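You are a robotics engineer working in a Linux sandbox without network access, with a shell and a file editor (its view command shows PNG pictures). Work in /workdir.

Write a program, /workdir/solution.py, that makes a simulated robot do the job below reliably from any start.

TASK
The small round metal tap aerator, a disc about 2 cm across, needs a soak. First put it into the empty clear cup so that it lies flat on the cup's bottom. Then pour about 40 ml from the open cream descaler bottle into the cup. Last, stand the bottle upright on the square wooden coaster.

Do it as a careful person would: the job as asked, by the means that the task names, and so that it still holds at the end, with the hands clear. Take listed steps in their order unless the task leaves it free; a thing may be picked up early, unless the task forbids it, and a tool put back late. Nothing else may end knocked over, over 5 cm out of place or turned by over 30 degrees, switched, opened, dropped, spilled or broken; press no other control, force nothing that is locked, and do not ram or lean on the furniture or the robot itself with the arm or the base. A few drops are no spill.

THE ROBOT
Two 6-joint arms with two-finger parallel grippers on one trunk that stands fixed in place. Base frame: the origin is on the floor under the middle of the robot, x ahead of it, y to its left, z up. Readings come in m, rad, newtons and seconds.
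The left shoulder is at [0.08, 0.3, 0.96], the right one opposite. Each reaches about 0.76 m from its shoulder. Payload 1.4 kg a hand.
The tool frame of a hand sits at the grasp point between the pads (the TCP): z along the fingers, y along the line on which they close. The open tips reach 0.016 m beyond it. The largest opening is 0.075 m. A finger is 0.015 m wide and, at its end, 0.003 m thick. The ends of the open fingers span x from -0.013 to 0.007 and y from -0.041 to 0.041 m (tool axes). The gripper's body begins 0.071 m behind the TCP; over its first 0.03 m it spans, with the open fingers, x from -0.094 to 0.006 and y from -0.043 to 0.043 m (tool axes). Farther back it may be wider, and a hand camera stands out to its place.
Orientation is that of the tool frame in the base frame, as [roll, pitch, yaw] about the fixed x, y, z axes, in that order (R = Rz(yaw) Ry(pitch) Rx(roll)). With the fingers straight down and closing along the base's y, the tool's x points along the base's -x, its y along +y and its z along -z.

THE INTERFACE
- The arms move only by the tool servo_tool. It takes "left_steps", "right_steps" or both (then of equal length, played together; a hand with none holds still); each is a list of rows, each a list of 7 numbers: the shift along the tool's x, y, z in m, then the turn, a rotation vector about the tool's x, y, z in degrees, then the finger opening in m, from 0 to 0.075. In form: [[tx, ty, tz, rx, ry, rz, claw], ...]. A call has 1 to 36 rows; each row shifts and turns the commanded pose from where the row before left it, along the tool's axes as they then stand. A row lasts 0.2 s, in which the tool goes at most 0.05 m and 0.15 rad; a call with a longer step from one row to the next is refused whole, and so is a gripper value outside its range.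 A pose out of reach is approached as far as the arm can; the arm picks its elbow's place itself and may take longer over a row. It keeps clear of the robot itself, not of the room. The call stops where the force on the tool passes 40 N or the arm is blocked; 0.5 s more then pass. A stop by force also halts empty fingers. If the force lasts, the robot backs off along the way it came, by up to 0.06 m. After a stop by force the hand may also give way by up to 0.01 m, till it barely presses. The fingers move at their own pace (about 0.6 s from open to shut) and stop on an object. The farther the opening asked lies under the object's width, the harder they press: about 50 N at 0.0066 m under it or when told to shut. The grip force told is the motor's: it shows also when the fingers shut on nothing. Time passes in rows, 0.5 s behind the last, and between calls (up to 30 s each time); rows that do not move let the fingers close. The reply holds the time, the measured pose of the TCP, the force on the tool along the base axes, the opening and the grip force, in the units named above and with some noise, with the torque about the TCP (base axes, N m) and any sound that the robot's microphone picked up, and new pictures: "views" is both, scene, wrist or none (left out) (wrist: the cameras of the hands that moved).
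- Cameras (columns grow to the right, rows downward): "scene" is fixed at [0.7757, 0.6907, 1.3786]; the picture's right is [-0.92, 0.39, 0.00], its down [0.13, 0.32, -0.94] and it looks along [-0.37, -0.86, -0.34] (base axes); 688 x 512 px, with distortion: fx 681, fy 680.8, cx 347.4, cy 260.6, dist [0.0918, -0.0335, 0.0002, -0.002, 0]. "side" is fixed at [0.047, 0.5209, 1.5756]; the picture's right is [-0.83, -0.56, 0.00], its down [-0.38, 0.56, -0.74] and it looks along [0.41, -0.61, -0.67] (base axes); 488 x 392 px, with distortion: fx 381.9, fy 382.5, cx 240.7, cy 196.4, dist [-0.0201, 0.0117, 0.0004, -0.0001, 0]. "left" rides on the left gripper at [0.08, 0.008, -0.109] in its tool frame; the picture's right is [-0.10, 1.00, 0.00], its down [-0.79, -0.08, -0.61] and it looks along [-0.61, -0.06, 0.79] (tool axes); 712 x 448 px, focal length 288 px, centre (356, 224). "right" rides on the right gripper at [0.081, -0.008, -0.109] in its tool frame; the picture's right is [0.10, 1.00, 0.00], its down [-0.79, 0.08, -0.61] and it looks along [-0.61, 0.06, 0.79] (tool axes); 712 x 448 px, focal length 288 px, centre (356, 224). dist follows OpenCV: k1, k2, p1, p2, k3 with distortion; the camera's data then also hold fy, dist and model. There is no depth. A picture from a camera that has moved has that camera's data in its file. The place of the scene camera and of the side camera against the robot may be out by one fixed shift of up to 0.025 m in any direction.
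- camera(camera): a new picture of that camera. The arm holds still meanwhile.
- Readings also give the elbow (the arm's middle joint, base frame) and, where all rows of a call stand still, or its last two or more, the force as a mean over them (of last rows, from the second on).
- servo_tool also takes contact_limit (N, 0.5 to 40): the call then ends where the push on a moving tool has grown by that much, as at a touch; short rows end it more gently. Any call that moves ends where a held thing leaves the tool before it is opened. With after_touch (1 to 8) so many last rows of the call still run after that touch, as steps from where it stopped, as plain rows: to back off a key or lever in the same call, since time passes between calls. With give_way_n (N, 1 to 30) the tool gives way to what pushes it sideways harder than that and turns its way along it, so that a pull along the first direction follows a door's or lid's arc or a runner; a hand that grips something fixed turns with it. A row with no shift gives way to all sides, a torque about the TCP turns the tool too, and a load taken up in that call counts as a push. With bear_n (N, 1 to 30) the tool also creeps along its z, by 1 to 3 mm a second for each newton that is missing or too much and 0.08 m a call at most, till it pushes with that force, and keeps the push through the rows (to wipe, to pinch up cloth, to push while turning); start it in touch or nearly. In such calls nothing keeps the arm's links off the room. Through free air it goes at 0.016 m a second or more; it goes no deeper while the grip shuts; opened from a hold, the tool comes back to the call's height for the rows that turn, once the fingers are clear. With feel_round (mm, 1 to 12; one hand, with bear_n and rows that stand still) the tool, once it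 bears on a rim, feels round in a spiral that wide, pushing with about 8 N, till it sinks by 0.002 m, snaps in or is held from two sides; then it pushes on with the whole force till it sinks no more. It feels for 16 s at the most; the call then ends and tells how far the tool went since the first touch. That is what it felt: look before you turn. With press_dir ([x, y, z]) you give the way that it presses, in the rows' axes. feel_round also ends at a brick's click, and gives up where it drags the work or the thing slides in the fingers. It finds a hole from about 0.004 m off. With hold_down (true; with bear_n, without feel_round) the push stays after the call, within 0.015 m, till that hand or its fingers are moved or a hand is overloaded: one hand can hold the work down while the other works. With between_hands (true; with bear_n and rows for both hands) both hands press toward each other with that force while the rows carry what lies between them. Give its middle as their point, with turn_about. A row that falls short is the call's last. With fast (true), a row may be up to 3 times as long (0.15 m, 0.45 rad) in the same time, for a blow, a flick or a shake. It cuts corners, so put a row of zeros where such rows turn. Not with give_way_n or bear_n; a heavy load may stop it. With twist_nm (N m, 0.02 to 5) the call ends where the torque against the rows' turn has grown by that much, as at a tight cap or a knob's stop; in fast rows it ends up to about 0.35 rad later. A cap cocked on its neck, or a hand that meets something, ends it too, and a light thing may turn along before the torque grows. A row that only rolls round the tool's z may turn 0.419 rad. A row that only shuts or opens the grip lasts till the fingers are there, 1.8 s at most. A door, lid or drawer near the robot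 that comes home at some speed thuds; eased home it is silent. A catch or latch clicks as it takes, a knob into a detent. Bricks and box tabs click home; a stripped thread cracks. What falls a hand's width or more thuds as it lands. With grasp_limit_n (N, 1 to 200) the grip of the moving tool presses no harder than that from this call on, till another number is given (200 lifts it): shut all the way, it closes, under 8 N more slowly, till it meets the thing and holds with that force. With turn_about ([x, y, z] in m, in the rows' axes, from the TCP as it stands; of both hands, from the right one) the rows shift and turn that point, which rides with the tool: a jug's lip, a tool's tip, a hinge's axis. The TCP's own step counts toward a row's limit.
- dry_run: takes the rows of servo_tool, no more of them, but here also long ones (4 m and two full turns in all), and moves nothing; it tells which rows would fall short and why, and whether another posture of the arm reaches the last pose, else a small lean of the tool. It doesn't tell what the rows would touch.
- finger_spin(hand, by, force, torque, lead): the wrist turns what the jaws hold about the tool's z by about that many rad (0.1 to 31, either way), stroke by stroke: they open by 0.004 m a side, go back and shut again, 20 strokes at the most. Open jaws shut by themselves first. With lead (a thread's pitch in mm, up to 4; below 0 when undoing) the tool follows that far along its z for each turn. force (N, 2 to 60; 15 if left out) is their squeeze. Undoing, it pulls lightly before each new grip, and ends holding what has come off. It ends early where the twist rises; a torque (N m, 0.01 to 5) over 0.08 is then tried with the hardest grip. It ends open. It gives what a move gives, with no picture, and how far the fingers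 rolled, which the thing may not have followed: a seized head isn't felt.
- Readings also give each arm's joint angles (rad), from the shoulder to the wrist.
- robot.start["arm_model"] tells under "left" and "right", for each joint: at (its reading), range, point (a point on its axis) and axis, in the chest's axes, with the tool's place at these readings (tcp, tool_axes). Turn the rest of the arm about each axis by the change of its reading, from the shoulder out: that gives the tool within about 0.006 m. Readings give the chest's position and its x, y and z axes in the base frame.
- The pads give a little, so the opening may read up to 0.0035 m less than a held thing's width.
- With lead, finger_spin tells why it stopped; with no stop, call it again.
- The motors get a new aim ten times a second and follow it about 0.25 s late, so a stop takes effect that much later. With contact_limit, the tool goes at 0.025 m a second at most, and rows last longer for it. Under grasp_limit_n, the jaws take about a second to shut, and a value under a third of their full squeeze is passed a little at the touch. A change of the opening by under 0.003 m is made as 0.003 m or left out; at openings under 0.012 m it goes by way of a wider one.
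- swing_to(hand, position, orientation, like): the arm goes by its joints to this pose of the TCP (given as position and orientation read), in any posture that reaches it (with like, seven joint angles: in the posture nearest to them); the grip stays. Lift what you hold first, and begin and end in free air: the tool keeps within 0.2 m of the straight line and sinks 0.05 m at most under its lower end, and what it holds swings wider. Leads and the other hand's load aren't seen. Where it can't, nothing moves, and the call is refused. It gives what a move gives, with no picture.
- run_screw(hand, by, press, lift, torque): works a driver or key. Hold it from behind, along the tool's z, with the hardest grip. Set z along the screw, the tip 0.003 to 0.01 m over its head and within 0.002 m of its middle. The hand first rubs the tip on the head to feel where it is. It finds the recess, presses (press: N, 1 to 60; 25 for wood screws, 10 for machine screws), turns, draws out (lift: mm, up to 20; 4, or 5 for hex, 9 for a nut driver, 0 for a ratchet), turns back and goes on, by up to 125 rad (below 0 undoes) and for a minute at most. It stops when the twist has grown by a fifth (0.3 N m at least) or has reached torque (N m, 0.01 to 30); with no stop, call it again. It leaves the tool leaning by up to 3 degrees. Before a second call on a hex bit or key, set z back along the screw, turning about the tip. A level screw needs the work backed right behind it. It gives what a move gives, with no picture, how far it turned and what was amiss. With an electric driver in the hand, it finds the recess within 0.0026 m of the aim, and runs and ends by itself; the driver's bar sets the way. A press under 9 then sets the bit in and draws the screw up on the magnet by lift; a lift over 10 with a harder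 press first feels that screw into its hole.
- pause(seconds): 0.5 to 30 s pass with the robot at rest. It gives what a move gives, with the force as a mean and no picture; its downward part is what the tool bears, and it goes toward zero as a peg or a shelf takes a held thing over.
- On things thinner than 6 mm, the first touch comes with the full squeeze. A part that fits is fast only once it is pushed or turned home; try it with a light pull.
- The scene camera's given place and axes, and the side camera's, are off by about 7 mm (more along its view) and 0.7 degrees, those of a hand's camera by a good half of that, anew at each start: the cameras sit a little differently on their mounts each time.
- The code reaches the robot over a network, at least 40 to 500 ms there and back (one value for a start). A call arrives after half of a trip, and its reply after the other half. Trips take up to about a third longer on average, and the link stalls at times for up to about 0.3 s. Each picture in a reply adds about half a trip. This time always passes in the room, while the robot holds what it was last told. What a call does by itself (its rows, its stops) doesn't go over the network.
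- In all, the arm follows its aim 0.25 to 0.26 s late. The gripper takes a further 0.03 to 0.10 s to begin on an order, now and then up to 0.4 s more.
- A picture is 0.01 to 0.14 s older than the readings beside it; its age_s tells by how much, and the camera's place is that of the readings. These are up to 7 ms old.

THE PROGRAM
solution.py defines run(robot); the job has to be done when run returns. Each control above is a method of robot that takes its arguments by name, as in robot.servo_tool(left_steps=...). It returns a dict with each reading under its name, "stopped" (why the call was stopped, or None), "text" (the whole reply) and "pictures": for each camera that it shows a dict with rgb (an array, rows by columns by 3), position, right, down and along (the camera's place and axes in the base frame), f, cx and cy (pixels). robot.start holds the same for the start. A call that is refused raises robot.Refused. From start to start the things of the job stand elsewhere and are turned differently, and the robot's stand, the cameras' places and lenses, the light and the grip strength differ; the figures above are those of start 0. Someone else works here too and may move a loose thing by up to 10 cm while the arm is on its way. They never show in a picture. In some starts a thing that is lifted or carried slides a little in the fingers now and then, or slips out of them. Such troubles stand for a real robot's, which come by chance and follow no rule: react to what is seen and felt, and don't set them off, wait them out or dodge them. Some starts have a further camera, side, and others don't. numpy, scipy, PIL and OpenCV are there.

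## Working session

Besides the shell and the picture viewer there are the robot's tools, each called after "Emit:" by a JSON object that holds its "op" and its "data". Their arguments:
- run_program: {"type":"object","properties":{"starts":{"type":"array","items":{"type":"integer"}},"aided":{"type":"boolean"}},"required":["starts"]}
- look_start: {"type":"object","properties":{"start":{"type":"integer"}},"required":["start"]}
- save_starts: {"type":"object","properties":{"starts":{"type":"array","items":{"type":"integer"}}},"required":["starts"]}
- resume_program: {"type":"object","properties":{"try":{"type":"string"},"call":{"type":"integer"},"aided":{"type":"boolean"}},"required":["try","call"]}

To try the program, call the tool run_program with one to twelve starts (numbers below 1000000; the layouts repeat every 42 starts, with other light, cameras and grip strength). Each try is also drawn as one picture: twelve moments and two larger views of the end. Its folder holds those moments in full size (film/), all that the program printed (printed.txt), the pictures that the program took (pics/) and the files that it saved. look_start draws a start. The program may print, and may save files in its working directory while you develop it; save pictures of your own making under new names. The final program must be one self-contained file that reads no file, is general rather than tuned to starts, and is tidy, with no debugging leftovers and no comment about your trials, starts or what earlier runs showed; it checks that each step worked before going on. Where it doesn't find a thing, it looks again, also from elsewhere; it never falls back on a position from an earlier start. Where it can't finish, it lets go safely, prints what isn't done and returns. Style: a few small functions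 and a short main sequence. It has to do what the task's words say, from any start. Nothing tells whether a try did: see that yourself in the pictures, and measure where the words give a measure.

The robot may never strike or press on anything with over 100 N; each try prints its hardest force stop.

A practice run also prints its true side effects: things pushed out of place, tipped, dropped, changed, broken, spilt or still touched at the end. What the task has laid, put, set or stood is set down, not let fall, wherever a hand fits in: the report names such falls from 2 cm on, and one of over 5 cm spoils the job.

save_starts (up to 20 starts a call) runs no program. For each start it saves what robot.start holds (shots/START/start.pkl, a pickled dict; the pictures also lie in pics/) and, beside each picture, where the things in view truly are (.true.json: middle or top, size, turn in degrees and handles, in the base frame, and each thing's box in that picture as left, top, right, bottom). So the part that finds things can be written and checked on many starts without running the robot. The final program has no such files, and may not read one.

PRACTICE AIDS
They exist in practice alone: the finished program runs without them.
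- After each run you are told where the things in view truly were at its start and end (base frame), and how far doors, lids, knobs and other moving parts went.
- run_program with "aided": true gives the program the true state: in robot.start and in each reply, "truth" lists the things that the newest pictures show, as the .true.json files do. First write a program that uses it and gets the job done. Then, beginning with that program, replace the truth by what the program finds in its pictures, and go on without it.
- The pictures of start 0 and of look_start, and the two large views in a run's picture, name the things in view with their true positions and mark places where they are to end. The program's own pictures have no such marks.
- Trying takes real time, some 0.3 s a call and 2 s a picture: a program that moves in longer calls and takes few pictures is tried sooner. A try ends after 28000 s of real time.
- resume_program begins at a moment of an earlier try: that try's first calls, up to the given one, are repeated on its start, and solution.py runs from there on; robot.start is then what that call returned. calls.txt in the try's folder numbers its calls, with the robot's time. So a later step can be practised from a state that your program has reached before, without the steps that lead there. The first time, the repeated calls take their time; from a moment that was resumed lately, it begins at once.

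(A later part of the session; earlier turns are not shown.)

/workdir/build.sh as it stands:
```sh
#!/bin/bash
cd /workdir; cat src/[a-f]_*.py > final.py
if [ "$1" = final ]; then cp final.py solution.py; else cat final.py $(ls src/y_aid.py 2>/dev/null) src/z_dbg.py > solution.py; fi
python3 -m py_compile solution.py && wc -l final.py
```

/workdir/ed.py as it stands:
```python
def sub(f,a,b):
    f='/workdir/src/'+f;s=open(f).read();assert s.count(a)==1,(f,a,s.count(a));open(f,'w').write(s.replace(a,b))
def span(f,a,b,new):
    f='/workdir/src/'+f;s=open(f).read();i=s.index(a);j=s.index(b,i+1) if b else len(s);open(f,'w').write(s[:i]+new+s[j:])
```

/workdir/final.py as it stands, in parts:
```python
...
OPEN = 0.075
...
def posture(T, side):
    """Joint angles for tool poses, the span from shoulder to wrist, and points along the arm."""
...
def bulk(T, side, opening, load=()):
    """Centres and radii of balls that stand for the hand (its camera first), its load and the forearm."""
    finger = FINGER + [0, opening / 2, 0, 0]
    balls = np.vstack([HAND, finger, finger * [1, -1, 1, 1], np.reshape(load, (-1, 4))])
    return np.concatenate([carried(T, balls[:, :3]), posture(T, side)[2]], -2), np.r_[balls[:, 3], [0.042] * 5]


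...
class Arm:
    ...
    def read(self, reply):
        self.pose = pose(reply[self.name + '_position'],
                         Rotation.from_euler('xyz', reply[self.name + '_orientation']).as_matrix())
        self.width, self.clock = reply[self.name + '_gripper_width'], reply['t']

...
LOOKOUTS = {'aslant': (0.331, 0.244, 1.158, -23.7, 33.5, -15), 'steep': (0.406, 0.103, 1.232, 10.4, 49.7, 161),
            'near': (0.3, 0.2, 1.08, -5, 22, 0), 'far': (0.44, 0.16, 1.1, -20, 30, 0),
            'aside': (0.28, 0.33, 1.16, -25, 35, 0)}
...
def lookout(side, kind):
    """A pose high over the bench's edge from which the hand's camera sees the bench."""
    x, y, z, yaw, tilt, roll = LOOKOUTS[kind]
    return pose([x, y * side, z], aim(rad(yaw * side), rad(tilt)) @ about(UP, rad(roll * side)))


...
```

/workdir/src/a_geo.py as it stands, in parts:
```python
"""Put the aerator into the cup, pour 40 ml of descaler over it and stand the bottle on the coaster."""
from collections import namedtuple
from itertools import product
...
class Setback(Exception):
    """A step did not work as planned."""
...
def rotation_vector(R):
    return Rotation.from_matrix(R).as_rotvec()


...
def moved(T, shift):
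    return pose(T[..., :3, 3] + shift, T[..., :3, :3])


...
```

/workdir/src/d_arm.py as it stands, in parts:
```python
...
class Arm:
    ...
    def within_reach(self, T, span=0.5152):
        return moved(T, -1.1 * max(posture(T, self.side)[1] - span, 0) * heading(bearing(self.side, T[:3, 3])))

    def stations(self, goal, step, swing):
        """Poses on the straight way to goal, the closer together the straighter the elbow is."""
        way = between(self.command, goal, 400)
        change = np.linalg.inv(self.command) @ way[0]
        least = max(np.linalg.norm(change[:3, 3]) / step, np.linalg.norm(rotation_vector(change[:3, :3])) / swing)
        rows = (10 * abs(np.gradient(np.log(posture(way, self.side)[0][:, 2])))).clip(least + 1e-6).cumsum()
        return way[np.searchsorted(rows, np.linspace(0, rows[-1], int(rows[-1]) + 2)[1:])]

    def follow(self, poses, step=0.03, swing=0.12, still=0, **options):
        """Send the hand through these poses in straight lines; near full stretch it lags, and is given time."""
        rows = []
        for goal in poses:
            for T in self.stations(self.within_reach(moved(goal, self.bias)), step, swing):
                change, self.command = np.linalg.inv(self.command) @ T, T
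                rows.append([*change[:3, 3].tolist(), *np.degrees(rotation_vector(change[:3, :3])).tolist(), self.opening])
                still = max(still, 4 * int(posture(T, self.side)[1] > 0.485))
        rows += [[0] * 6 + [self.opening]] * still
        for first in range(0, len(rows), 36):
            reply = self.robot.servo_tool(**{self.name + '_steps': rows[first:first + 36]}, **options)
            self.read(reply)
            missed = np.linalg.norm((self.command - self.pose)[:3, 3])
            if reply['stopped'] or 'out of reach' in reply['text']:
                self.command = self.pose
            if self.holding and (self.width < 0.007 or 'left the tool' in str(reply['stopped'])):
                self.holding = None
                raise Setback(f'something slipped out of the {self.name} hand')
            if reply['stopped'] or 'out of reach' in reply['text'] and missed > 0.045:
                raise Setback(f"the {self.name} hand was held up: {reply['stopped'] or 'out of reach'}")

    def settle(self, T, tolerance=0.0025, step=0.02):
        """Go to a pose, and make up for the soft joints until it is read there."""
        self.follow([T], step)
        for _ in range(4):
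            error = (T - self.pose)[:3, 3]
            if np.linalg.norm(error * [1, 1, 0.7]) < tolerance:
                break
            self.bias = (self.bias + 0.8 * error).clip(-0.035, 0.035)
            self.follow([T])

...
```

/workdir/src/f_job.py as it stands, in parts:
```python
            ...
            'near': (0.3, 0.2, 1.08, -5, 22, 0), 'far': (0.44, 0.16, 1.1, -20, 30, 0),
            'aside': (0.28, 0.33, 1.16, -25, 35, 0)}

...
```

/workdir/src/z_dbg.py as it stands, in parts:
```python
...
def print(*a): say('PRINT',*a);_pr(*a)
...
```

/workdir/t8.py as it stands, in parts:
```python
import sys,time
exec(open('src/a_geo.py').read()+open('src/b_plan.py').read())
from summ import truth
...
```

Emit:
{"op": "run_program", "data": {"starts": [0,6,9,19], "aided": true}}

```text
start 0: the program ran to its end; ended at 374 s after 142 calls; force stops 0; side effects: none; picture: runs/043_start0/film.png
truly, at the start (base frame, m): tap aerator middle [0.425, -0.021, 0.906], turned 65.0 degrees; dosing cup middle [0.607, 0.037, 0.93], turned -147.0 degrees; descaler bottle middle [0.683, -0.151, 0.965], turned 32.0 degrees; split wooden coaster middle [0.538, -0.224, 0.906], turned 74.0 degrees; paint pad middle [0.43, 0.21, 0.927], turned -90.0 degrees; touch-up paint tray middle [0.43, 0.46, 0.91], turned -90.0 degrees; pressure sprayer middle [0.53, -0.411, 1.006], turned -90.0 degrees; right tool drawer middle [0.536, -0.23, 0.761], slid to 0.0 (shut 0.0, open 0.336); left tool drawer middle [0.536, 0.43, 0.761], slid to 0.0 (shut 0.0, open 0.336); glue gun switch middle [0.622, 0.362, 0.935], turned to -0.0 degrees (shut 0.0, open 40.0); sprayer vent key middle [0.576, -0.41, 1.056], slid to -0.0 (shut 0.0, open 0.003); glue gun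 middle [0.669, 0.35, 0.915], turned -90.0 degrees; sprayer pump handle middle [0.53, -0.41, 1.141], slid to -0.0 (shut 0.0, open 0.09); sprayer thumb trigger middle [0.53, -0.472, 1.105], slid to -0.0 (shut 0.0, open 0.003); glue gun trigger middle [0.672, 0.367, 0.915], slid to -0.0 (shut 0.0, open 0.014); dish soap bottle flip lid middle [0.134, -0.682, 0.776], turned to -0.0 degrees (shut 0.0, open 150.0)
truly, at the end (base frame, m): tap aerator middle [0.425, -0.021, 0.906], turned 65.0 degrees; dosing cup middle [0.607, 0.037, 0.93], turned -147.0 degrees; descaler bottle middle [0.683, -0.151, 0.965], turned 32.0 degrees; split wooden coaster middle [0.538, -0.224, 0.906], turned 74.0 degrees; sprayer pump handle middle [0.53, -0.41, 1.141], slid to -0.0 (shut 0.0, open 0.09); sprayer thumb trigger middle [0.53, -0.472, 1.105], slid to -0.0 (shut 0.0, open 0.003); paint pad middle [0.43, 0.21, 0.927], turned -90.0 degrees; pressure sprayer middle [0.53, -0.411, 1.006], turned -90.0 degrees; sprayer vent key middle [0.576, -0.41, 1.056], slid to -0.0 (shut 0.0, open 0.003); touch-up paint tray middle [0.43, 0.46, 0.91], turned -90.0 degrees; glue gun switch middle [0.622, 0.362, 0.935], turned to -0.0 degrees (shut 0.0, open 40.0); trimmer battery middle [0.48, 0.6, 0.932], turned -90.0 degrees; glue gun middle [0.669, 0.35, 0.915], turned -90.0 degrees
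truly, parts that move: right tool drawer slides from 0 (shut) to 336 (open) mm: 0 at the start, 0 to 0 on the way, 0 at the end; left tool drawer slides from 0 (shut) to 336 (open) mm: 0 at the start, 0 to 0 on the way, 0 at the end; glue gun switch turns from 0 (shut) to 40 (open) degrees: -0 at the start, -0 to -0 on the way, -0 at the end; sprayer vent key slides from 0 (shut) to 3 (open) mm: -0 at the start, -0 to -0 on the way, -0 at the end; sprayer pump handle slides from 0 (shut) to 90 (open) mm: -0 at the start, -0 to -0 on the way, -0 at the end; sprayer thumb trigger slides from 0 (shut) to 3 (open) mm: -0 at the start, -0 to -0 on the way, -0 at the end; glue gun trigger slides from 0 (shut) to 14 (open) mm: -0 at the start, -0 to -0 on the way, -0 at the end; dish soap bottle flip lid turns from 0 (shut) to 150 (open) degrees: -0 at the start, -0 to -0 on the way, -0 at the end
Starting over from here: the left hand was held up: out of reach
Starting over from here: the left hand was held up: out of reach
Starting over from here: the left hand was held up: out of reach
Starting over from here: the left hand was held up: out of reach
Starting over from here: the left hand was held up: out of reach
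Starting over from here: the left hand was held up: out of reach
Starting over from here: the left hand was held up: out of reach
Starting over from here: the left hand was held up: out of reach
Not done: put aerator in cup, pour descaler, stand bottle on coaster

start 6: the program ran to its end; ended at 428 s after 142 calls; force stops 0; side effects: none; picture: runs/043_start6/film.png
truly, at the start (base frame, m): tap aerator middle [0.425, 0.199, 0.906], turned 145.0 degrees; dosing cup middle [0.642, -0.05, 0.93], turned 131.0 degrees; descaler bottle middle [0.624, -0.234, 0.965], turned 94.0 degrees; split wooden coaster middle [0.505, -0.205, 0.906], turned -77.0 degrees; paint pad middle [0.48, 0.224, 0.927], turned -90.0 degrees; touch-up paint tray middle [0.48, 0.46, 0.91], turned -90.0 degrees; pressure sprayer middle [0.58, -0.397, 1.006], turned -90.0 degrees; right tool drawer middle [0.586, -0.23, 0.761], slid to 0.0 (shut 0.0, open 0.336); left tool drawer middle [0.586, 0.43, 0.761], slid to 0.0 (shut 0.0, open 0.336); glue gun switch middle [0.672, 0.362, 0.935], turned to -0.0 degrees (shut 0.0, open 40.0); sprayer vent key middle [0.626, -0.396, 1.056], slid to -0.0 (shut 0.0, open 0.003); trimmer battery middle [0.53, 0.6, 0.932], turned -90.0 degrees; sprayer pump handle middle [0.58, -0.396, 1.141], slid to -0.0 (shut 0.0, open 0.09); glue gun middle [0.719, 0.35, 0.915], turned -90.0 degrees; soap bar middle [0.169, -0.686, 0.973], turned 179.0 degrees; glue gun trigger middle [0.722, 0.367, 0.915], slid to -0.0 (shut 0.0, open 0.014)
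truly, at the end (base frame, m): tap aerator middle [0.425, 0.199, 0.906], turned 145.0 degrees; dosing cup middle [0.642, -0.05, 0.93], turned 131.0 degrees; descaler bottle middle [0.624, -0.234, 0.965], turned 94.0 degrees; split wooden coaster middle [0.505, -0.205, 0.906], turned -77.0 degrees; sprayer pump handle middle [0.58, -0.396, 1.141], slid to -0.0 (shut 0.0, open 0.09); paint pad middle [0.48, 0.224, 0.927], turned -90.0 degrees; sprayer thumb trigger middle [0.58, -0.458, 1.105], slid to -0.0 (shut 0.0, open 0.003); pressure sprayer middle [0.58, -0.397, 1.006], turned -90.0 degrees; touch-up paint tray middle [0.48, 0.46, 0.91], turned -90.0 degrees; sprayer vent key middle [0.626, -0.396, 1.056], slid to -0.0 (shut 0.0, open 0.003); soap bar middle [0.166, -0.686, 1.0], turned -177.0 degrees; trimmer battery middle [0.53, 0.6, 0.932], turned -90.0 degrees; glue gun switch middle [0.672, 0.362, 0.935], turned to -0.0 degrees (shut 0.0, open 40.0); soap bar middle [0.169, -0.686, 0.973], turned 179.0 degrees
truly, parts that move: right tool drawer slides from 0 (shut) to 336 (open) mm: 0 at the start, 0 to 0 on the way, 0 at the end; left tool drawer slides from 0 (shut) to 336 (open) mm: 0 at the start, 0 to 0 on the way, 0 at the end; glue gun switch turns from 0 (shut) to 40 (open) degrees: -0 at the start, -0 to -0 on the way, -0 at the end; sprayer vent key slides from 0 (shut) to 3 (open) mm: -0 at the start, -0 to -0 on the way, -0 at the end; sprayer pump handle slides from 0 (shut) to 90 (open) mm: -0 at the start, -0 to -0 on the way, -0 at the end; glue gun trigger slides from 0 (shut) to 14 (open) mm: -0 at the start, -0 to -0 on the way, -0 at the end; sprayer thumb trigger slides from 0 (shut) to 3 (open) mm: -0 at the start, -0 to -0 on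 the way, -0 at the end
Starting over from here: the right hand was held up: out of reach
Starting over from here: the right hand was held up: out of reach
Starting over from here: the right hand was held up: out of reach
Starting over from here: the right hand was held up: out of reach
Starting over from here: the right hand was held up: out of reach
Starting over from here: the right hand was held up: out of reach
Starting over from here: the right hand was held up: out of reach
Starting over from here: the right hand was held up: out of reach
Not done: put aerator in cup, pour descaler, stand bottle on coaster

start 9: the program ran to its end; ended at 373 s after 142 calls; force stops 0; side effects: none; picture: runs/043_start9/film.png
truly, at the start (base frame, m): tap aerator middle [0.568, 0.106, 0.906], turned -177.0 degrees; dosing cup middle [0.711, 0.003, 0.93], turned 17.0 degrees; descaler bottle middle [0.773, -0.154, 0.965], turned -12.0 degrees; split wooden coaster middle [0.55, -0.128, 0.906], turned -86.0 degrees; paint pad middle [0.58, 0.238, 0.927], turned -90.0 degrees; touch-up paint tray middle [0.58, 0.46, 0.91], turned -90.0 degrees; pressure sprayer middle [0.68, -0.383, 1.006], turned -90.0 degrees; right tool drawer middle [0.686, -0.23, 0.761], slid to 0.0 (shut 0.0, open 0.336); left tool drawer middle [0.686, 0.43, 0.761], slid to 0.0 (shut 0.0, open 0.336); sprayer vent key middle [0.726, -0.382, 1.056], slid to -0.0 (shut 0.0, open 0.003); trimmer battery middle [0.63, 0.6, 0.932], turned -90.0 degrees; glue gun switch middle [0.772, 0.362, 0.935], turned to -0.0 degrees (shut 0.0, open 40.0); sprayer thumb trigger middle [0.68, -0.444, 1.105], slid to -0.0 (shut 0.0, open 0.003); sprayer pump handle middle [0.68, -0.382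, 1.141], slid to -0.0 (shut 0.0, open 0.09); glue gun middle [0.819, 0.35, 0.915], turned -90.0 degrees; dish soap bottle flip lid middle [0.284, -0.682, 0.776], turned to -0.0 degrees (shut 0.0, open 150.0)
truly, at the end (base frame, m): tap aerator middle [0.568, 0.106, 0.906], turned -177.0 degrees; dosing cup middle [0.711, 0.003, 0.93], turned 17.0 degrees; descaler bottle middle [0.773, -0.154, 0.965], turned -12.0 degrees; split wooden coaster middle [0.55, -0.128, 0.906], turned -86.0 degrees; paint pad middle [0.58, 0.238, 0.927], turned -90.0 degrees; sprayer pump handle middle [0.68, -0.382, 1.141], slid to -0.0 (shut 0.0, open 0.09); touch-up paint tray middle [0.58, 0.46, 0.91], turned -90.0 degrees; sprayer thumb trigger middle [0.68, -0.444, 1.105], slid to -0.0 (shut 0.0, open 0.003); pressure sprayer middle [0.68, -0.383, 1.006], turned -90.0 degrees
truly, parts that move: right tool drawer slides from 0 (shut) to 336 (open) mm: 0 at the start, 0 to 0 on the way, 0 at the end; left tool drawer slides from 0 (shut) to 336 (open) mm: 0 at the start, 0 to 0 on the way, 0 at the end; sprayer vent key slides from 0 (shut) to 3 (open) mm: -0 at the start, -0 to -0 on the way, -0 at the end; glue gun switch turns from 0 (shut) to 40 (open) degrees: -0 at the start, -0 to -0 on the way, -0 at the end; sprayer thumb trigger slides from 0 (shut) to 3 (open) mm: -0 at the start, -0 to -0 on the way, -0 at the end; sprayer pump handle slides from 0 (shut) to 90 (open) mm: -0 at the start, -0 to -0 on the way, -0 at the end; dish soap bottle flip lid turns from 0 (shut) to 150 (open) degrees: -0 at the start, -0 to -0 on the way, -0 at the end
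Starting over from here: the left hand was held up: out of reach
Starting over from here: the left hand was held up: out of reach
Starting over from here: the left hand was held up: out of reach
Starting over from here: the left hand was held up: out of reach
Starting over from here: the left hand was held up: out of reach
Starting over from here: the left hand was held up: out of reach
Starting over from here: the left hand was held up: out of reach
Starting over from here: the left hand was held up: out of reach
Not done: put aerator in cup, pour descaler, stand bottle on coaster

start 19: the program ran to its end; ended at 396 s after 142 calls; force stops 0; side effects: none; picture: runs/043_start19/film.png
truly, at the start (base frame, m): tap aerator middle [0.65, 0.222, 0.906], turned -129.0 degrees; dosing cup middle [0.722, 0.191, 0.93], turned -101.0 degrees; descaler bottle middle [0.679, -0.005, 0.965], turned -7.0 degrees; split wooden coaster middle [0.614, -0.167, 0.906], turned 84.0 degrees; paint pad middle [0.643, 0.32, 0.927], turned -90.0 degrees; touch-up paint tray middle [0.58, 0.51, 0.91], turned -90.0 degrees; right tool drawer middle [0.686, -0.18, 0.761], slid to 0.0 (shut 0.0, open 0.336); left tool drawer middle [0.686, 0.48, 0.761], slid to 0.0 (shut 0.0, open 0.336); pressure sprayer middle [0.743, -0.301, 1.006], turned -90.0 degrees; dish soap bottle flip lid middle [0.284, -0.632, 0.776], turned to -0.0 degrees (shut 0.0, open 150.0); soap bar middle [0.269, -0.636, 0.973], turned 179.0 degrees; soap bar middle [0.266, -0.636, 1.0], turned -177.0 degrees; glue gun switch middle [0.772, 0.412, 0.935], turned to -0.0 degrees (shut 0.0, open 40.0); glue gun middle [0.819, 0.4, 0.915], turned -90.0 degrees; dish soap bottle flip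 lid middle [0.285, -0.686, 0.776], turned to -0.0 degrees (shut 0.0, open 150.0); sprayer thumb trigger middle [0.743, -0.362, 1.105], slid to -0.0 (shut 0.0, open 0.003)
truly, at the end (base frame, m): tap aerator middle [0.65, 0.222, 0.906], turned -129.0 degrees; dosing cup middle [0.722, 0.191, 0.93], turned -101.0 degrees; descaler bottle middle [0.679, -0.005, 0.965], turned -7.0 degrees; split wooden coaster middle [0.614, -0.167, 0.906], turned 84.0 degrees; soap bar middle [0.266, -0.636, 1.0], turned -177.0 degrees; soap bar middle [0.269, -0.636, 0.973], turned 179.0 degrees; toothpaste tube middle [0.146, -0.627, 1.03], turned -179.0 degrees; paint pad middle [0.643, 0.32, 0.927], turned -90.0 degrees; toothpaste tube middle [0.14, -0.673, 1.03], turned -176.0 degrees; touch-up paint tray middle [0.58, 0.51, 0.91], turned -90.0 degrees; shampoo bottle middle [0.032, -0.628, 1.061], turned -175.0 degrees; soap bar middle [0.267, -0.706, 1.0], turned 179.0 degrees; soap bar middle [0.268, -0.706, 0.973], turned 177.0 degrees; sprayer pump handle middle [0.743, -0.3, 1.141], slid to -0.0 (shut 0.0, open 0.09)
truly, parts that move: right tool drawer slides from 0 (shut) to 336 (open) mm: 0 at the start, 0 to 0 on the way, 0 at the end; left tool drawer slides from 0 (shut) to 336 (open) mm: 0 at the start, 0 to 0 on the way, 0 at the end; dish soap bottle flip lid turns from 0 (shut) to 150 (open) degrees: -0 at the start, -0 to -0 on the way, -0 at the end; glue gun switch turns from 0 (shut) to 40 (open) degrees: -0 at the start, -0 to -0 on the way, -0 at the end; dish soap bottle flip lid turns from 0 (shut) to 150 (open) degrees: -0 at the start, -0 to -0 on the way, -0 at the end; sprayer thumb trigger slides from 0 (shut) to 3 (open) mm: -0 at the start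, -0 to -0 on the way, -0 at the end; sprayer vent key slides from 0 (shut) to 3 (open) mm: -0 at the start, -0 to -0 on the way, -0 at the end; sprayer pump handle slides from 0 (shut) to 90 (open) mm: -0 at the start, -0 to -0 on the way, -0 at the end
Starting over from here: the left hand was held up: out of reach
Starting over from here: the left hand was held up: out of reach
Starting over from here: the left hand was held up: out of reach
Starting over from here: the left hand was held up: out of reach
Starting over from here: the left hand was held up: out of reach
Starting over from here: the left hand was held up: out of reach
Starting over from here: the left hand was held up: out of reach
Starting over from here: the left hand was held up: out of reach
Not done: put aerator in cup, pour descaler, stand bottle on coaster
```

```bash
cd /workdir && head -22 runs/043_start0/out.txt | cut -c1-330; head -20 runs/043_start0/calls.txt | cut -c1-160;  grep -A3 plan_relay runs/043_start6/out.txt | head -5 | cut -c1-330
```

```text
  1   3.0 TEXT left hand out of reach, approached as far as the arm can: row 12 (row 12: joint 4 at its end (1 is at the shoulder); short by 0.01 m and 0.035 rad)
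  2   5.9 TEXT right hand out of reach, approached as far as the arm can: row 12 (row 12: joint 4 at its end (1 is at the shoulder); short by 0.007 m and 0.017 rad)
  7  10.1 TEXT left hand out of reach, approached as far as the arm can: row 3 (row 3: joint 4 at its end (1 is at the shoulder); short by 0.007 m and 0.017 rad)
  7  10.1 camera_offset (0 calls) (array([-5.5, -2.5,  2.9]), np.float64(2.27))
 12  14.9 TEXT right hand out of reach, approached as far as the arm can: row 3 (row 3: joint 4 at its end (1 is at the shoulder); short by 0.006 m and 0.017 rad)
 12  14.9 camera_offset (0 calls) (array([-2. ,  7.1, -3.6]), np.float64(2.36))
 14  14.9 survey#0 {'aerator': (0.0, 1.0), 'sprayer': (5.0, -14.0), 'bottle': (7.0, 1.0), 'coaster': (-3.0, -1.0), 'pad': (-5.0, -18.0), 'pad end': (0.425, 0.228), 'cup': (3.0, 3.0), 'cap': (-5.0, 5.0)} missing set()
 14  14.9 front_edge (0 calls) 0.353
 14  14.9 plan_relay (0 calls) ('cup', array([0.558, 0.09 , 0.9  ]), np.float64(0.0081506970666928), 1)
 15  47.0 set_fingers (1 calls) left 0.075 -> 0.0749
 16  47.9 TEXT left hand out of reach, approached as far as the arm can: row 1 (row 1: joint 4 at its end (1 is at the shoulder); short by 0.004 m and 0.0 rad)
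 16  47.9 PRINT Starting over from here: the left hand was held up: out of reach
 17  48.7 TEXT left hand out of reach, approached as far as the arm can: row 1 (row 1: joint 4 at its end (1 is at the shoulder); short by 0.004 m and 0.0 rad)
 17  48.7 travel (1 calls) left to [0.28 0.33 1.16] -25/35 err [ 17.7 -25.6  -0.6]
 18  50.2 set_fingers (1 calls) left 0.075 -> 0.0749
 19  51.1 TEXT right hand out of reach, approached as far as the arm can: row 1 (row 1: joint 4 at its end (1 is at the shoulder); short by 0.005 m and 0.0 rad)
 19  51.1 travel (1 calls) right to [ 0.28 -0.33  1.16] 25/35 err [17.6 25.2 -2. ]
 20  52.6 set_fingers (1 calls) right 0.075 -> 0.0749
 25  56.8 TEXT left hand out of reach, approached as far as the arm can: row 3 (row 3: joint 4 at its end (1 is at the shoulder); short by 0.007 m and 0.017 rad)
 25  56.8 camera_offset (0 calls) (array([-0.7, -0.3, -1.8]), np.float64(2.86))
 30  61.5 TEXT right hand out of reach, approached as far as the arm can: row 4 (row 4: joint 4 at its end (1 is at the shoulder); short by 0.026 m and 0.07 rad)
 30  61.5 camera_offset (0 calls) (array([ 0.2, -0.4,  0.9]), np.float64(2.57))
1 3.0 s servo_tool
2 5.9 s servo_tool
3 7.4 s swing_to
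4 7.4 s camera
5 8.9 s swing_to
6 8.9 s camera
7 10.1 s servo_tool
8 12.0 s swing_to
9 12.0 s camera
10 13.5 s swing_to
11 13.6 s camera
12 14.9 s servo_tool
13 15.4 s camera
14 15.4 s camera
15 47.0 s servo_tool
16 47.9 s servo_tool
17 48.7 s servo_tool
18 50.2 s servo_tool
19 51.1 s servo_tool
20 52.6 s servo_tool
 14  19.8 plan_relay (0 calls) ('cup', array([0.515, 0.   , 0.9  ]), np.float64(0.010883184613164017), -1)
 15  53.4 set_fingers (1 calls) right 0.075 -> 0.0749
 16  54.5 TEXT right hand out of reach, approached as far as the arm can: row 1 (row 1: joint 4 at its end (1 is at the shoulder); short by 0.005 m and 0.0 rad)
 16  54.5 PRINT Starting over from here: the right hand was held up: out of reach
--
```

```bash
cd /workdir && python3 - <<'E'
exec(open('final.py').read())
np.set_printoptions(suppress=True,precision=2,linewidth=200)
for k in LOOKOUTS: j,s,_=posture(lookout(1,k),1);print(k,j,s)
for c in [(.28,.33,1.16,-25,45,0),(.3,.33,1.13,-20,45,0),(.3,.33,1.12,-20,40,0),(.31,.33,1.14,-20,45,0),(.3,.32,1.12,-15,42,0)]:
    LOOKOUTS['x']=c;T=lookout(1,'x');j,s,_=posture(T,1);C,r=bulk(T,1,OPEN);print(c,j,s.round(3),(C[:,1]-r).min().round(3),(C[:,0]+r).max().round(3),(C[:,2]-r).min().round(3))
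E
```

```text
aslant [-0.1  -0.11  1.23  1.46 -0.17  0.  ] 0.45406107480595587
steep [-0.88  0.2   0.96  1.46  0.73  1.95] 0.4834557320890365
near [-0.42 -0.15  1.56  1.37  0.12 -0.31] 0.40840512351193226
far [-0.35  0.31  1.01  1.3   0.   -0.  ] 0.4782697975463218
aside [ 0.32 -0.24  1.31  1.61 -0.4   0.66] 0.4443426216511261
(0.28, 0.33, 1.16, -25, 45, 0) [ 0.44 -0.37  1.47  1.47 -0.57  0.7 ] 0.422 0.226 0.324 1.148
(0.3, 0.33, 1.13, -20, 45, 0) [ 0.36 -0.42  1.66  1.25 -0.48  0.54] 0.392 0.227 0.341 1.118
(0.3, 0.33, 1.12, -20, 40, 0) [ 0.31 -0.37  1.64  1.29 -0.41  0.54] 0.396 0.235 0.348 1.108
(0.31, 0.33, 1.14, -20, 45, 0) [ 0.34 -0.37  1.59  1.27 -0.47  0.53] 0.404 0.233 0.351 1.128
(0.3, 0.32, 1.12, -15, 42, 0) [ 0.24 -0.44  1.7   1.21 -0.33  0.39] 0.385 0.236 0.342 1.108
```

```bash
cd /workdir && python3 - <<'E'
from ed import *
sub('f_job.py',"(0.28, 0.33, 1.16, -25, 35, 0)","(0.3, 0.33, 1.14, -20, 43, 0)")
sub('a_geo.py',"from collections import","import re\nfrom collections import")
span('d_arm.py',"    def follow","    def settle",'''    def follow(self, poses, step=0.03, swing=0.12, still=0, tries=5, **options):
        """Send the hand through these poses in straight lines; near full stretch it lags, and is given time."""
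        rows, ends = [], []
        for goal in poses:
            for T in self.stations(self.within_reach(moved(goal, self.bias)), step, swing):
                change, self.command = np.linalg.inv(self.command) @ T, T
                rows.append([*change[:3, 3].tolist(), *np.degrees(rotation_vector(change[:3, :3])).tolist(), self.opening])
                still = max(still, 4 * int(posture(T, self.side)[1] > 0.485))
            ends.append(len(rows))
        rows += [[0] * 6 + [self.opening]] * still
        for first in range(0, len(rows), 36):
            reply = self.robot.servo_tool(**{self.name + '_steps': rows[first:first + 36]}, **options)
            self.read(reply)
            short = re.search(r'out of reach.*?row (\\d+)', reply['text'])
            missed = np.linalg.norm((self.command - self.pose)[:3, 3])
            if reply['stopped'] or short:
                self.command = self.pose
            if self.holding and (self.width < 0.007 or 'left the tool' in str(reply['stopped'])):
                self.holding = None
                raise Setback(f'something slipped out of the {self.name} hand')
            if reply['stopped'] or short and missed > 0.045 and not tries:
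                raise Setback(f"the {self.name} hand was held up: {reply['stopped'] or 'out of reach'}")
            if short:  # a row that falls short ends the call
                rest = [goal for goal, end in zip(poses, ends) if end > first + int(short[1])]
                return self.follow(rest if missed > 0.02 and tries else [], step, swing, 2, tries - 1) if tries else None

''')
E
./build.sh; grep -rh "TEXT" runs/0[0-3]*/out.txt | cut -c11-150 | sed 's/[0-9.]\+/N/g' | sort | uniq -c | sort -rn | head
```

```text
1175 final.py
      6 TEXT right hand out of reach, approached as far as the arm can: row N (row N: the arm would meet the other arm; short by N m and N rad
      6 TEXT right hand out of reach, approached as far as the arm can: row N (row N: the arm would meet the other arm; short by N m and N r
      6 TEXT right hand out of reach, approached as far as the arm can: row N (row N: joint N at its end (N is at the shoulder); short by N m an
      3 TEXT stopped in row N (right hand): the held thing left the tool; the commanded pose is now the measured one
      2 TEXT left hand out of reach, approached as far as the arm can: row N (row N: the arm can't take that pose from this posture; short by N m 
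      2 TEXT left hand out of reach, approached as far as the arm can: row N (row N: joint N at its end (N is at the shoulder); short by N m and
      1 TEXT stopped in row N (right hand): the arm was blocked; the commanded pose is now the measured one
      1 TEXT stopped in row N (left hand): the held thing left the tool; the commanded pose is now the measured one
```

```bash
cd /workdir && python3 - <<'E'
from ed import *
sub('d_arm.py',"""                rest = [goal for goal, end in zip(poses, ends) if end > first + int(short[1])]
                return self.follow(rest if missed > 0.02 and tries else [], step, swing, 2, tries - 1) if tries else None
""","""                rest = [goal for goal, end in zip(poses, ends) if end > first + int(short[1]) and missed > 0.045]
                return self.follow(rest, step, swing, tries=tries - 1)
""")
E
./build.sh; grep -l "left the tool" runs/*/out.txt; grep -h -B6 "left the tool" runs/0[12]*/out.txt | cut -c1-170 | head -40
```

```text
1175 final.py
runs/013_start2/out.txt
runs/013_start4/out.txt
runs/019_start10/out.txt
runs/019_start9/out.txt
 15  24.0 fit#1 aerator 1.46 moved [10.8  1.7  5.3] lean [-2.3  2.4] vs truth [10.8  1.7 11.3] tilt 0
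 17  27.2 settle (2 calls) left err [-0.1  0.6 -2.9] bias [-0.3 -1.5 -1.8]
 18  27.2 fit#2 aerator 1.54 moved [-7.6 -3.1  6.2] lean [-2.7 -5.7] vs truth [ 3.1 -1.4 17.5] tilt 0
 28  40.6 touch_down (10 calls) left err [ -0.   -0.3 -11.9] bias [-0.2 -0.9 -4.9]
 29  40.6 fit#3 aerator 0.59 moved [-1.1 -0.3  0. ] lean [-2.   2.2] vs truth [ 2.  -1.7 17.5] tilt 0
 30  45.0 set_fingers (1 calls) left 0.000 -> 0.0185
 32  48.4 TEXT stopped in row 1 (left hand): the held thing left the tool; the commanded pose is now the measured one
--
                   ~^^^^^^^^
  File "solution.py", line 563, in settle
    self.follow([T])
    ~~~~~~~~~~~^^^^^
  File "solution.py", line 551, in follow
    raise Setback(f"the {self.name} hand stopped: {reply['stopped'] or 'out of reach'}")
<run_path>.Setback: the left hand stopped: stopped in row 1 (left hand): the held thing left the tool; the commanded pose is now the measured one
--
 46  62.0 set_fingers (1 calls) right 0.075 -> 0.0751
 47  66.5 travel (1 calls) right to [ 0.671 -0.067  0.994] 20/74 err [-2.1  1.4 14.1]
 48  66.5 fit#7 bottle 1.88 moved [  2.5 -19.3   9.2] lean [-1.8 -4.2] vs truth [  2.5 -19.3  15.2] tilt 0
 52  70.8 settle (4 calls) right err [-0.2  0.1 -1.5] bias [  0.2  -0.7 -10.4]
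 53  70.8 fit#8 bottle 0.92 moved [ 0.5 -6.5 -7.7] lean [ 1.6 -0.2] vs truth [  3.  -25.8   7.5] tilt 0
 55  73.5 settle (2 calls) right err [-0.3  2.7 -1.3] bias [  2.3  -4.1 -10. ]
 56  75.9 TEXT stopped in row 3 (right hand): the held thing left the tool; the commanded pose is now the measured one
--
                   ~^^^^^^^^
  File "solution.py", line 579, in set_fingers
    self.follow([], still=5, **options)
    ~~~~~~~~~~~^^^^^^^^^^^^^^^^^^^^^^^^
  File "solution.py", line 551, in follow
    raise Setback(f"the {self.name} hand stopped: {reply['stopped'] or 'out of reach'}")
<run_path>.Setback: the right hand stopped: stopped in row 3 (right hand): the held thing left the tool; the commanded pose is now the measured one
--
 87 142.9 set_fingers (1 calls) right 0.000 -> 0.0598
 89 146.2 settle (2 calls) right err [-1.5 -1.5 -8.6] bias [-0.6  1.8 16.7]
 89 146.2 take (11 calls) bottle grip [62.6  0.  25.4]
 90 146.2 fit#13 bottle 2.65 moved [-4.3  2.5 -5.4] lean [ 1.2 -3.1] vs truth [-8.6  7.2 16.7] tilt 3
 90 146.2 check_grip (1 calls) grip [68.4  4.4 25.6] [ -3.5 -23.9]
 90 146.2 plan_watched_pour (0 calls) 0.19 yaw 57 swing 59 watch 0.40 [0.622 0.114 0.996] -47/48
 91 149.4 TEXT stopped in row 7 (right hand): the held thing left the tool; the commanded pose is now the measured one
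 91 149.4 PRINT Starting over from here: the right hand was held up: stopped in row 7 (right hand): the held thing left the tool; the commanded pose is now the measured o
```

Emit:
{"op": "run_program", "data": {"starts": [0,9], "aided": true}}

```text
start 0: the program ran to its end; ended at 198 s after 122 calls; force stops 0; side effects: none; picture: runs/044_start0/film.png
truly, at the start (base frame, m): tap aerator middle [0.425, -0.021, 0.906], turned 65.0 degrees; dosing cup middle [0.607, 0.037, 0.93], turned -147.0 degrees; descaler bottle middle [0.683, -0.151, 0.965], turned 32.0 degrees; split wooden coaster middle [0.538, -0.224, 0.906], turned 74.0 degrees; paint pad middle [0.43, 0.21, 0.927], turned -90.0 degrees; touch-up paint tray middle [0.43, 0.46, 0.91], turned -90.0 degrees; pressure sprayer middle [0.53, -0.411, 1.006], turned -90.0 degrees; right tool drawer middle [0.536, -0.23, 0.761], slid to 0.0 (shut 0.0, open 0.336); left tool drawer middle [0.536, 0.43, 0.761], slid to 0.0 (shut 0.0, open 0.336); glue gun switch middle [0.622, 0.362, 0.935], turned to -0.0 degrees (shut 0.0, open 40.0); sprayer vent key middle [0.576, -0.41, 1.056], slid to -0.0 (shut 0.0, open 0.003); glue gun middle [0.669, 0.35, 0.915], turned -90.0 degrees; sprayer pump handle middle [0.53, -0.41, 1.141], slid to -0.0 (shut 0.0, open 0.09); sprayer thumb trigger middle [0.53, -0.472, 1.105], slid to -0.0 (shut 0.0, open 0.003); glue gun trigger middle [0.672, 0.367, 0.915], slid to -0.0 (shut 0.0, open 0.014); dish soap bottle flip lid middle [0.134, -0.682, 0.776], turned to -0.0 degrees (shut 0.0, open 150.0)
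truly, at the end (base frame, m): tap aerator middle [0.556, 0.068, 0.91], turned 79.0 degrees; dosing cup middle [0.547, 0.072, 0.93], turned -149.0 degrees; descaler bottle middle [0.631, -0.088, 0.965], turned 75.0 degrees; split wooden coaster middle [0.538, -0.224, 0.906], turned 74.0 degrees; sprayer pump handle middle [0.53, -0.41, 1.141], slid to -0.0 (shut 0.0, open 0.09); sprayer thumb trigger middle [0.53, -0.472, 1.105], slid to -0.0 (shut 0.0, open 0.003); pressure sprayer middle [0.53, -0.411, 1.006], turned -90.0 degrees; paint pad middle [0.43, 0.21, 0.927], turned -90.0 degrees; touch-up paint tray middle [0.43, 0.46, 0.91], turned -90.0 degrees; sprayer vent key middle [0.576, -0.41, 1.056], slid to -0.0 (shut 0.0, open 0.003); trimmer battery middle [0.48, 0.6, 0.932], turned -90.0 degrees; glue gun switch middle [0.622, 0.362, 0.935], turned to -0.0 degrees (shut 0.0, open 40.0); glue gun middle [0.669, 0.35, 0.915], turned -90.0 degrees; soap bar middle [0.116, -0.686, 1.0], turned -177.0 degrees; soap bar middle [0.119, -0.686, 0.973], turned 179.0 degrees; glue gun trigger middle [0.672, 0.367, 0.915], slid to -0.0 (shut 0.0, open 0.014)
truly, parts that move: right tool drawer slides from 0 (shut) to 336 (open) mm: 0 at the start, 0 to 0 on the way, 0 at the end; left tool drawer slides from 0 (shut) to 336 (open) mm: 0 at the start, 0 to 0 on the way, 0 at the end; glue gun switch turns from 0 (shut) to 40 (open) degrees: -0 at the start, -0 to -0 on the way, -0 at the end; sprayer vent key slides from 0 (shut) to 3 (open) mm: -0 at the start, -0 to -0 on the way, -0 at the end; sprayer pump handle slides from 0 (shut) to 90 (open) mm: -0 at the start, -0 to -0 on the way, -0 at the end; sprayer thumb trigger slides from 0 (shut) to 3 (open) mm: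 -0 at the start, -0 to -0 on the way, -0 at the end; glue gun trigger slides from 0 (shut) to 14 (open) mm: -0 at the start, -0 to -0 on the way, -0 at the end; dish soap bottle flip lid turns from 0 (shut) to 150 (open) degrees: -0 at the start, -0 to -0 on the way, -0 at the end
Starting over from here: the cup is not where it was
Starting over from here: something slipped out of the right hand
TypeError: can't multiply sequence by non-int of type 'numpy.bool'

start 9: the program ran to its end; ended at 408 s after 249 calls; force stops 0; side effects: none; picture: runs/044_start9/film.png
truly, at the start (base frame, m): tap aerator middle [0.568, 0.106, 0.906], turned -177.0 degrees; dosing cup middle [0.711, 0.003, 0.93], turned 17.0 degrees; descaler bottle middle [0.773, -0.154, 0.965], turned -12.0 degrees; split wooden coaster middle [0.55, -0.128, 0.906], turned -86.0 degrees; paint pad middle [0.58, 0.238, 0.927], turned -90.0 degrees; touch-up paint tray middle [0.58, 0.46, 0.91], turned -90.0 degrees; pressure sprayer middle [0.68, -0.383, 1.006], turned -90.0 degrees; right tool drawer middle [0.686, -0.23, 0.761], slid to 0.0 (shut 0.0, open 0.336); left tool drawer middle [0.686, 0.43, 0.761], slid to 0.0 (shut 0.0, open 0.336); sprayer vent key middle [0.726, -0.382, 1.056], slid to -0.0 (shut 0.0, open 0.003); trimmer battery middle [0.63, 0.6, 0.932], turned -90.0 degrees; glue gun switch middle [0.772, 0.362, 0.935], turned to -0.0 degrees (shut 0.0, open 40.0); sprayer thumb trigger middle [0.68, -0.444, 1.105], slid to -0.0 (shut 0.0, open 0.003); sprayer pump handle middle [0.68, -0.382, 1.141], slid to -0.0 (shut 0.0, open 0.09); glue gun middle [0.819, 0.35, 0.915], turned -90.0 degrees; dish soap bottle flip lid middle [0.284, -0.682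, 0.776], turned to -0.0 degrees (shut 0.0, open 150.0)
truly, at the end (base frame, m): dosing cup middle [0.694, 0.01, 0.93], turned 15.0 degrees; descaler bottle middle [0.579, -0.111, 0.977], turned -20.0 degrees; split wooden coaster middle [0.55, -0.128, 0.906], turned -86.0 degrees; paint pad middle [0.58, 0.238, 0.927], turned -90.0 degrees; soap bar middle [0.266, -0.686, 1.0], turned -177.0 degrees; sprayer pump handle middle [0.68, -0.382, 1.141], slid to -0.0 (shut 0.0, open 0.09); soap bar middle [0.269, -0.686, 0.973], turned 179.0 degrees; touch-up paint tray middle [0.58, 0.46, 0.91], turned -90.0 degrees; sprayer thumb trigger middle [0.68, -0.444, 1.105], slid to -0.0 (shut 0.0, open 0.003); pressure sprayer middle [0.68, -0.383, 1.006], turned -90.0 degrees; sprayer vent key middle [0.726, -0.382, 1.056], slid to -0.0 (shut 0.0, open 0.003); soap bar middle [0.267, -0.756, 1.0], turned 179.0 degrees
truly, parts that move: right tool drawer slides from 0 (shut) to 336 (open) mm: 0 at the start, 0 to 0 on the way, 0 at the end; left tool drawer slides from 0 (shut) to 336 (open) mm: 0 at the start, 0 to 0 on the way, 0 at the end; sprayer vent key slides from 0 (shut) to 3 (open) mm: -0 at the start, -0 to -0 on the way, -0 at the end; glue gun switch turns from 0 (shut) to 40 (open) degrees: -0 at the start, -0 to -0 on the way, -0 at the end; sprayer thumb trigger slides from 0 (shut) to 3 (open) mm: -0 at the start, -0 to -0 on the way, -0 at the end; sprayer pump handle slides from 0 (shut) to 90 (open) mm: -0 at the start, -0 to -0 on the way, -0 at the end; dish soap bottle flip lid turns from 0 (shut) to 150 (open) degrees: -0 at the start, -0 to -0 on the way, -0 at the end; lantern switch turns from 0 (shut) to 40 (open) degrees: 0 at the start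, 0 to 0 on the way, 0 at the end
```

```bash
cd /workdir; cat > so.sh <<'E'
#!/bin/bash
# short view of a run's log
grep -v -e "level#" -e set_fingers -e " settle" runs/$1*/out.txt | sed -E 's/np.float64\(([0-9.]{4})[0-9]*\)/\1/g; s/\(([0-9]+) calls\) //; s/ +/ /g; s/\.0([],)])/\1/g; s/missing set\(\)//' | awk '/MOVED/{if(m==$4)next; m=$4; print; next}{m="";print}' | cut -c1-${2:-170}
E
chmod +x so.sh; ./so.sh 044_start0 | grep -v " travel"
```

```text
 7 10.8 camera_offset (array([-6.1, -2.6, 1.3]), np.float64(2.8))
 12 15.6 camera_offset (array([-2.1, 7. , -3.9]), np.float64(2.3))
 14 15.6 survey#0 {'bottle': (7, -4), 'sprayer': (0, -4), 'aerator': (0, 1), 'coaster': (-3, -1), 'cup': (3, 3), 'cap': (0, 5), 'pad': (0, -13), 'pad end': (0.43, 0.233)}
 14 15.6 front_edge 0.352
 14 15.6 plan_relay ('cup', array([0.557, 0.09 , 0.9 ]), 0.00, 1)
 19 51.4 glance#1 {'sprayer': (-10, -24), 'cup': (13, 8), 'bottle': (12, -4)} 
 20 51.4 fit#2 cup 1.87 moved [-9.9 -2.6 -6.6] lean [1.8 0.5] vs truth [-6.9 0.4 -0.6] tilt 0
 22 55.6 MOVED cup [0.607, 0.037, 0.93] [0.548, 0.073, 0.93] 0
 26 57.8 fit#3 cup 0.29 moved [ 3.1 4.8 -1.9] lean [-4.5 -2.4] vs truth [ 55.3 -30.8 -2.5] tilt 0
 26 57.8 PRINT Starting over from here: the cup is not where it was
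 37 74.2 camera_offset (array([0.3, 0.4, 0.9]), 2.53)
 42 79.1 camera_offset (array([ 0.3, -0.4, 1.5]), 2.69)
 44 79.1 survey#4 {'sprayer': (5, -9), 'bottle': (12, -4), 'aerator': (0, 1), 'coaster': (-3, 4), 'cap': (0, 5), 'cup': (2, 7), 'pad': (0, -13), 'pad end': (0.43, 0.233)}
 44 79.1 front_edge 0.35
 44 79.1 prepare risk 0.00 side 1 take [ 0.42 -0.015 0.919] -41/30 put [0.55 0.08 0.952] -24/32
 49 99.1 glance#5 {'cup': (2, 2), 'bottle': (7, -4), 'sprayer': (-5, -14)} 
 50 99.1 fit#6 aerator 2.88 moved [-7.4 5.1 -1.3] lean [1.9 0.9] vs truth [-7.4 6.1 4.7] tilt 0
 53 103.1 fit#7 aerator 2.85 moved [ 0.9 -0.6 -0.7] lean [2.7 2.3] vs truth [-6.5 5.5 4. ] tilt 0
 64 113.8 touch_down left err [ 0.6 -0.7 -6.9] bias [ 0. 0.4 -14.1]
 65 113.8 fit#8 aerator 2.48 moved [ 2.6 0.9 -1.7] lean [1.1 0.5] vs truth [-3.9 6.3 2.3] tilt 0
 66 117.0 MOVED aerator [0.425, -0.021, 0.906] [0.422, -0.026, 0.906] 0
 68 119.8 take aerator grip [ 2.3 0. 14.2]
 70 123.4 fit#9 cup 1.42 moved [-6.3 -3.9 -4.6] lean [1.5 1.1] vs truth [-4.3 3.1 1.4] tilt 0
 75 126.9 fit#10 cup 1.35 moved [ 0.5 -2.1 -0.8] lean [1.1 0.3] vs truth [-3.9 0.9 0.7] tilt 0
 80 132.8 MOVED aerator [0.559, 0.067, 0.938] [0.556, 0.068, 0.91] 0
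 80 132.8 let_go {'aerator': ([0.556, 0.068, 0.91], 0, 79), 'cup': ([0.547, 0.072, 0.93], 0, -149), 'bottle': ([0.683, -0.151, 0.965], 0, 32)}
 86 145.1 fit#11 cup 1.57 moved [ 1.2 -0. -2.6] lean [1.8 1.3] vs truth [-1.7 1.9 3.4] tilt 0
 86 145.1 fit#12 aerator 2.67 moved [ 7.8 -2. 0.3] lean [1.8 3.5] vs truth [-2.8 4. 3.7] tilt 0
 86 145.1 fit#13 aerator 0.43 moved [ 2.5 3.6 -1.7] lean [47.3 32.3] vs truth [-13. 7. 12.4] tilt 0
 86 145.1 fit#14 aerator 1.10 moved [ 4.2 7.3 -1.6] lean [28.4 49.6] vs truth [-9.2 8.4 12.5] tilt 0
 86 145.1 fit#15 aerator 1.24 moved [ 5.8 2.8 -0.6] lean [ 2.1 57.2] vs truth [-4.6 3.1 13.4] tilt 0
 86 145.1 fit#16 aerator 1.36 moved [ 6.2 4.1 -0.2] lean [-25.5 51.3] vs truth [-1.2 5. 13.9] tilt 0
 86 145.1 fit#17 aerator 1.06 moved [ 6.2 2.9 -1.9] lean [-50.9 26.2] vs truth [ 1.1 6. 12.1] tilt 0
 86 145.1 fit#18 aerator 0.79 moved [ 3.7 2.8 -2.2] lean [-56.7 5. ] vs truth [-0.5 8.9 11.9] tilt 0
 86 145.1 aerator_in 2.67 upright 1.00 true tilt 0
 88 151.7 prepare risk 0.24 side -1 take [ 0.688 -0.154 0.961] -17/66 put None
 93 158.3 glance#19 {'cup': (-2, -12), 'bottle': (-3, -14)} missing {'sprayer'}
 94 158.3 fit#20 bottle 3.19 moved [-6.7 8. 2. ] lean [ 0.3 -2.5] vs truth [0.3 4. 8. ] tilt 0
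 98 165.2 fit#21 bottle 2.84 moved [-1.1 -1.6 0.2] lean [-3. -1.6] vs truth [-0.8 2.5 8.2] tilt 0
100 169.1 MOVED bottle [0.683, -0.151, 0.965] [0.684, -0.146, 0.965] 1
102 171.4 take bottle grip [60.1 0. 25.2]
103 171.4 fit#22 bottle 2.68 moved [-1.6 1.2 -0.2] lean [ 2.8 -1. ] vs truth [-7.3 0.6 11.3] tilt 5
103 171.4 check_grip grip [61.1 0.7 23.6] [ -2.1 -23.6]
103 171.4 plan_watched_pour 0.08 yaw 67 swing 59 watch 0.19 [0.575 0.203 0.996] -50/47
104 175.9 TEXT stopped in row 14 (right hand): the held thing left the tool; the commanded pose is now the measured one
104 175.9 PRINT Starting over from here: something slipped out of the right hand
115 192.2 camera_offset (array([ 0.1, -0.2, 0.4]), np.float64(2.4))
120 197.1 camera_offset (array([-0.3, 0.7, -1.3]), 2.58)
122 197.1 Traceback (most recent call last):
 File "solution.py", line 1251, in run
 try: _run(Spy(robot))
 ~~~~^^^^^^^^^^^^
 File "solution.py", line 1168, in run
 survey(job)
 ~~~~~~^^^^^
 File "solution.py", line 851, in survey
 sought = sorted({*LOOKS, 'pad'} - {arm.holding for arm in job.arms.values()} - {'aerator' * job.delivered})
 ~~~~~~~~~~^~~~~~~~~~~~~~~
TypeError: can't multiply sequence by non-int of type 'numpy.bool'
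```

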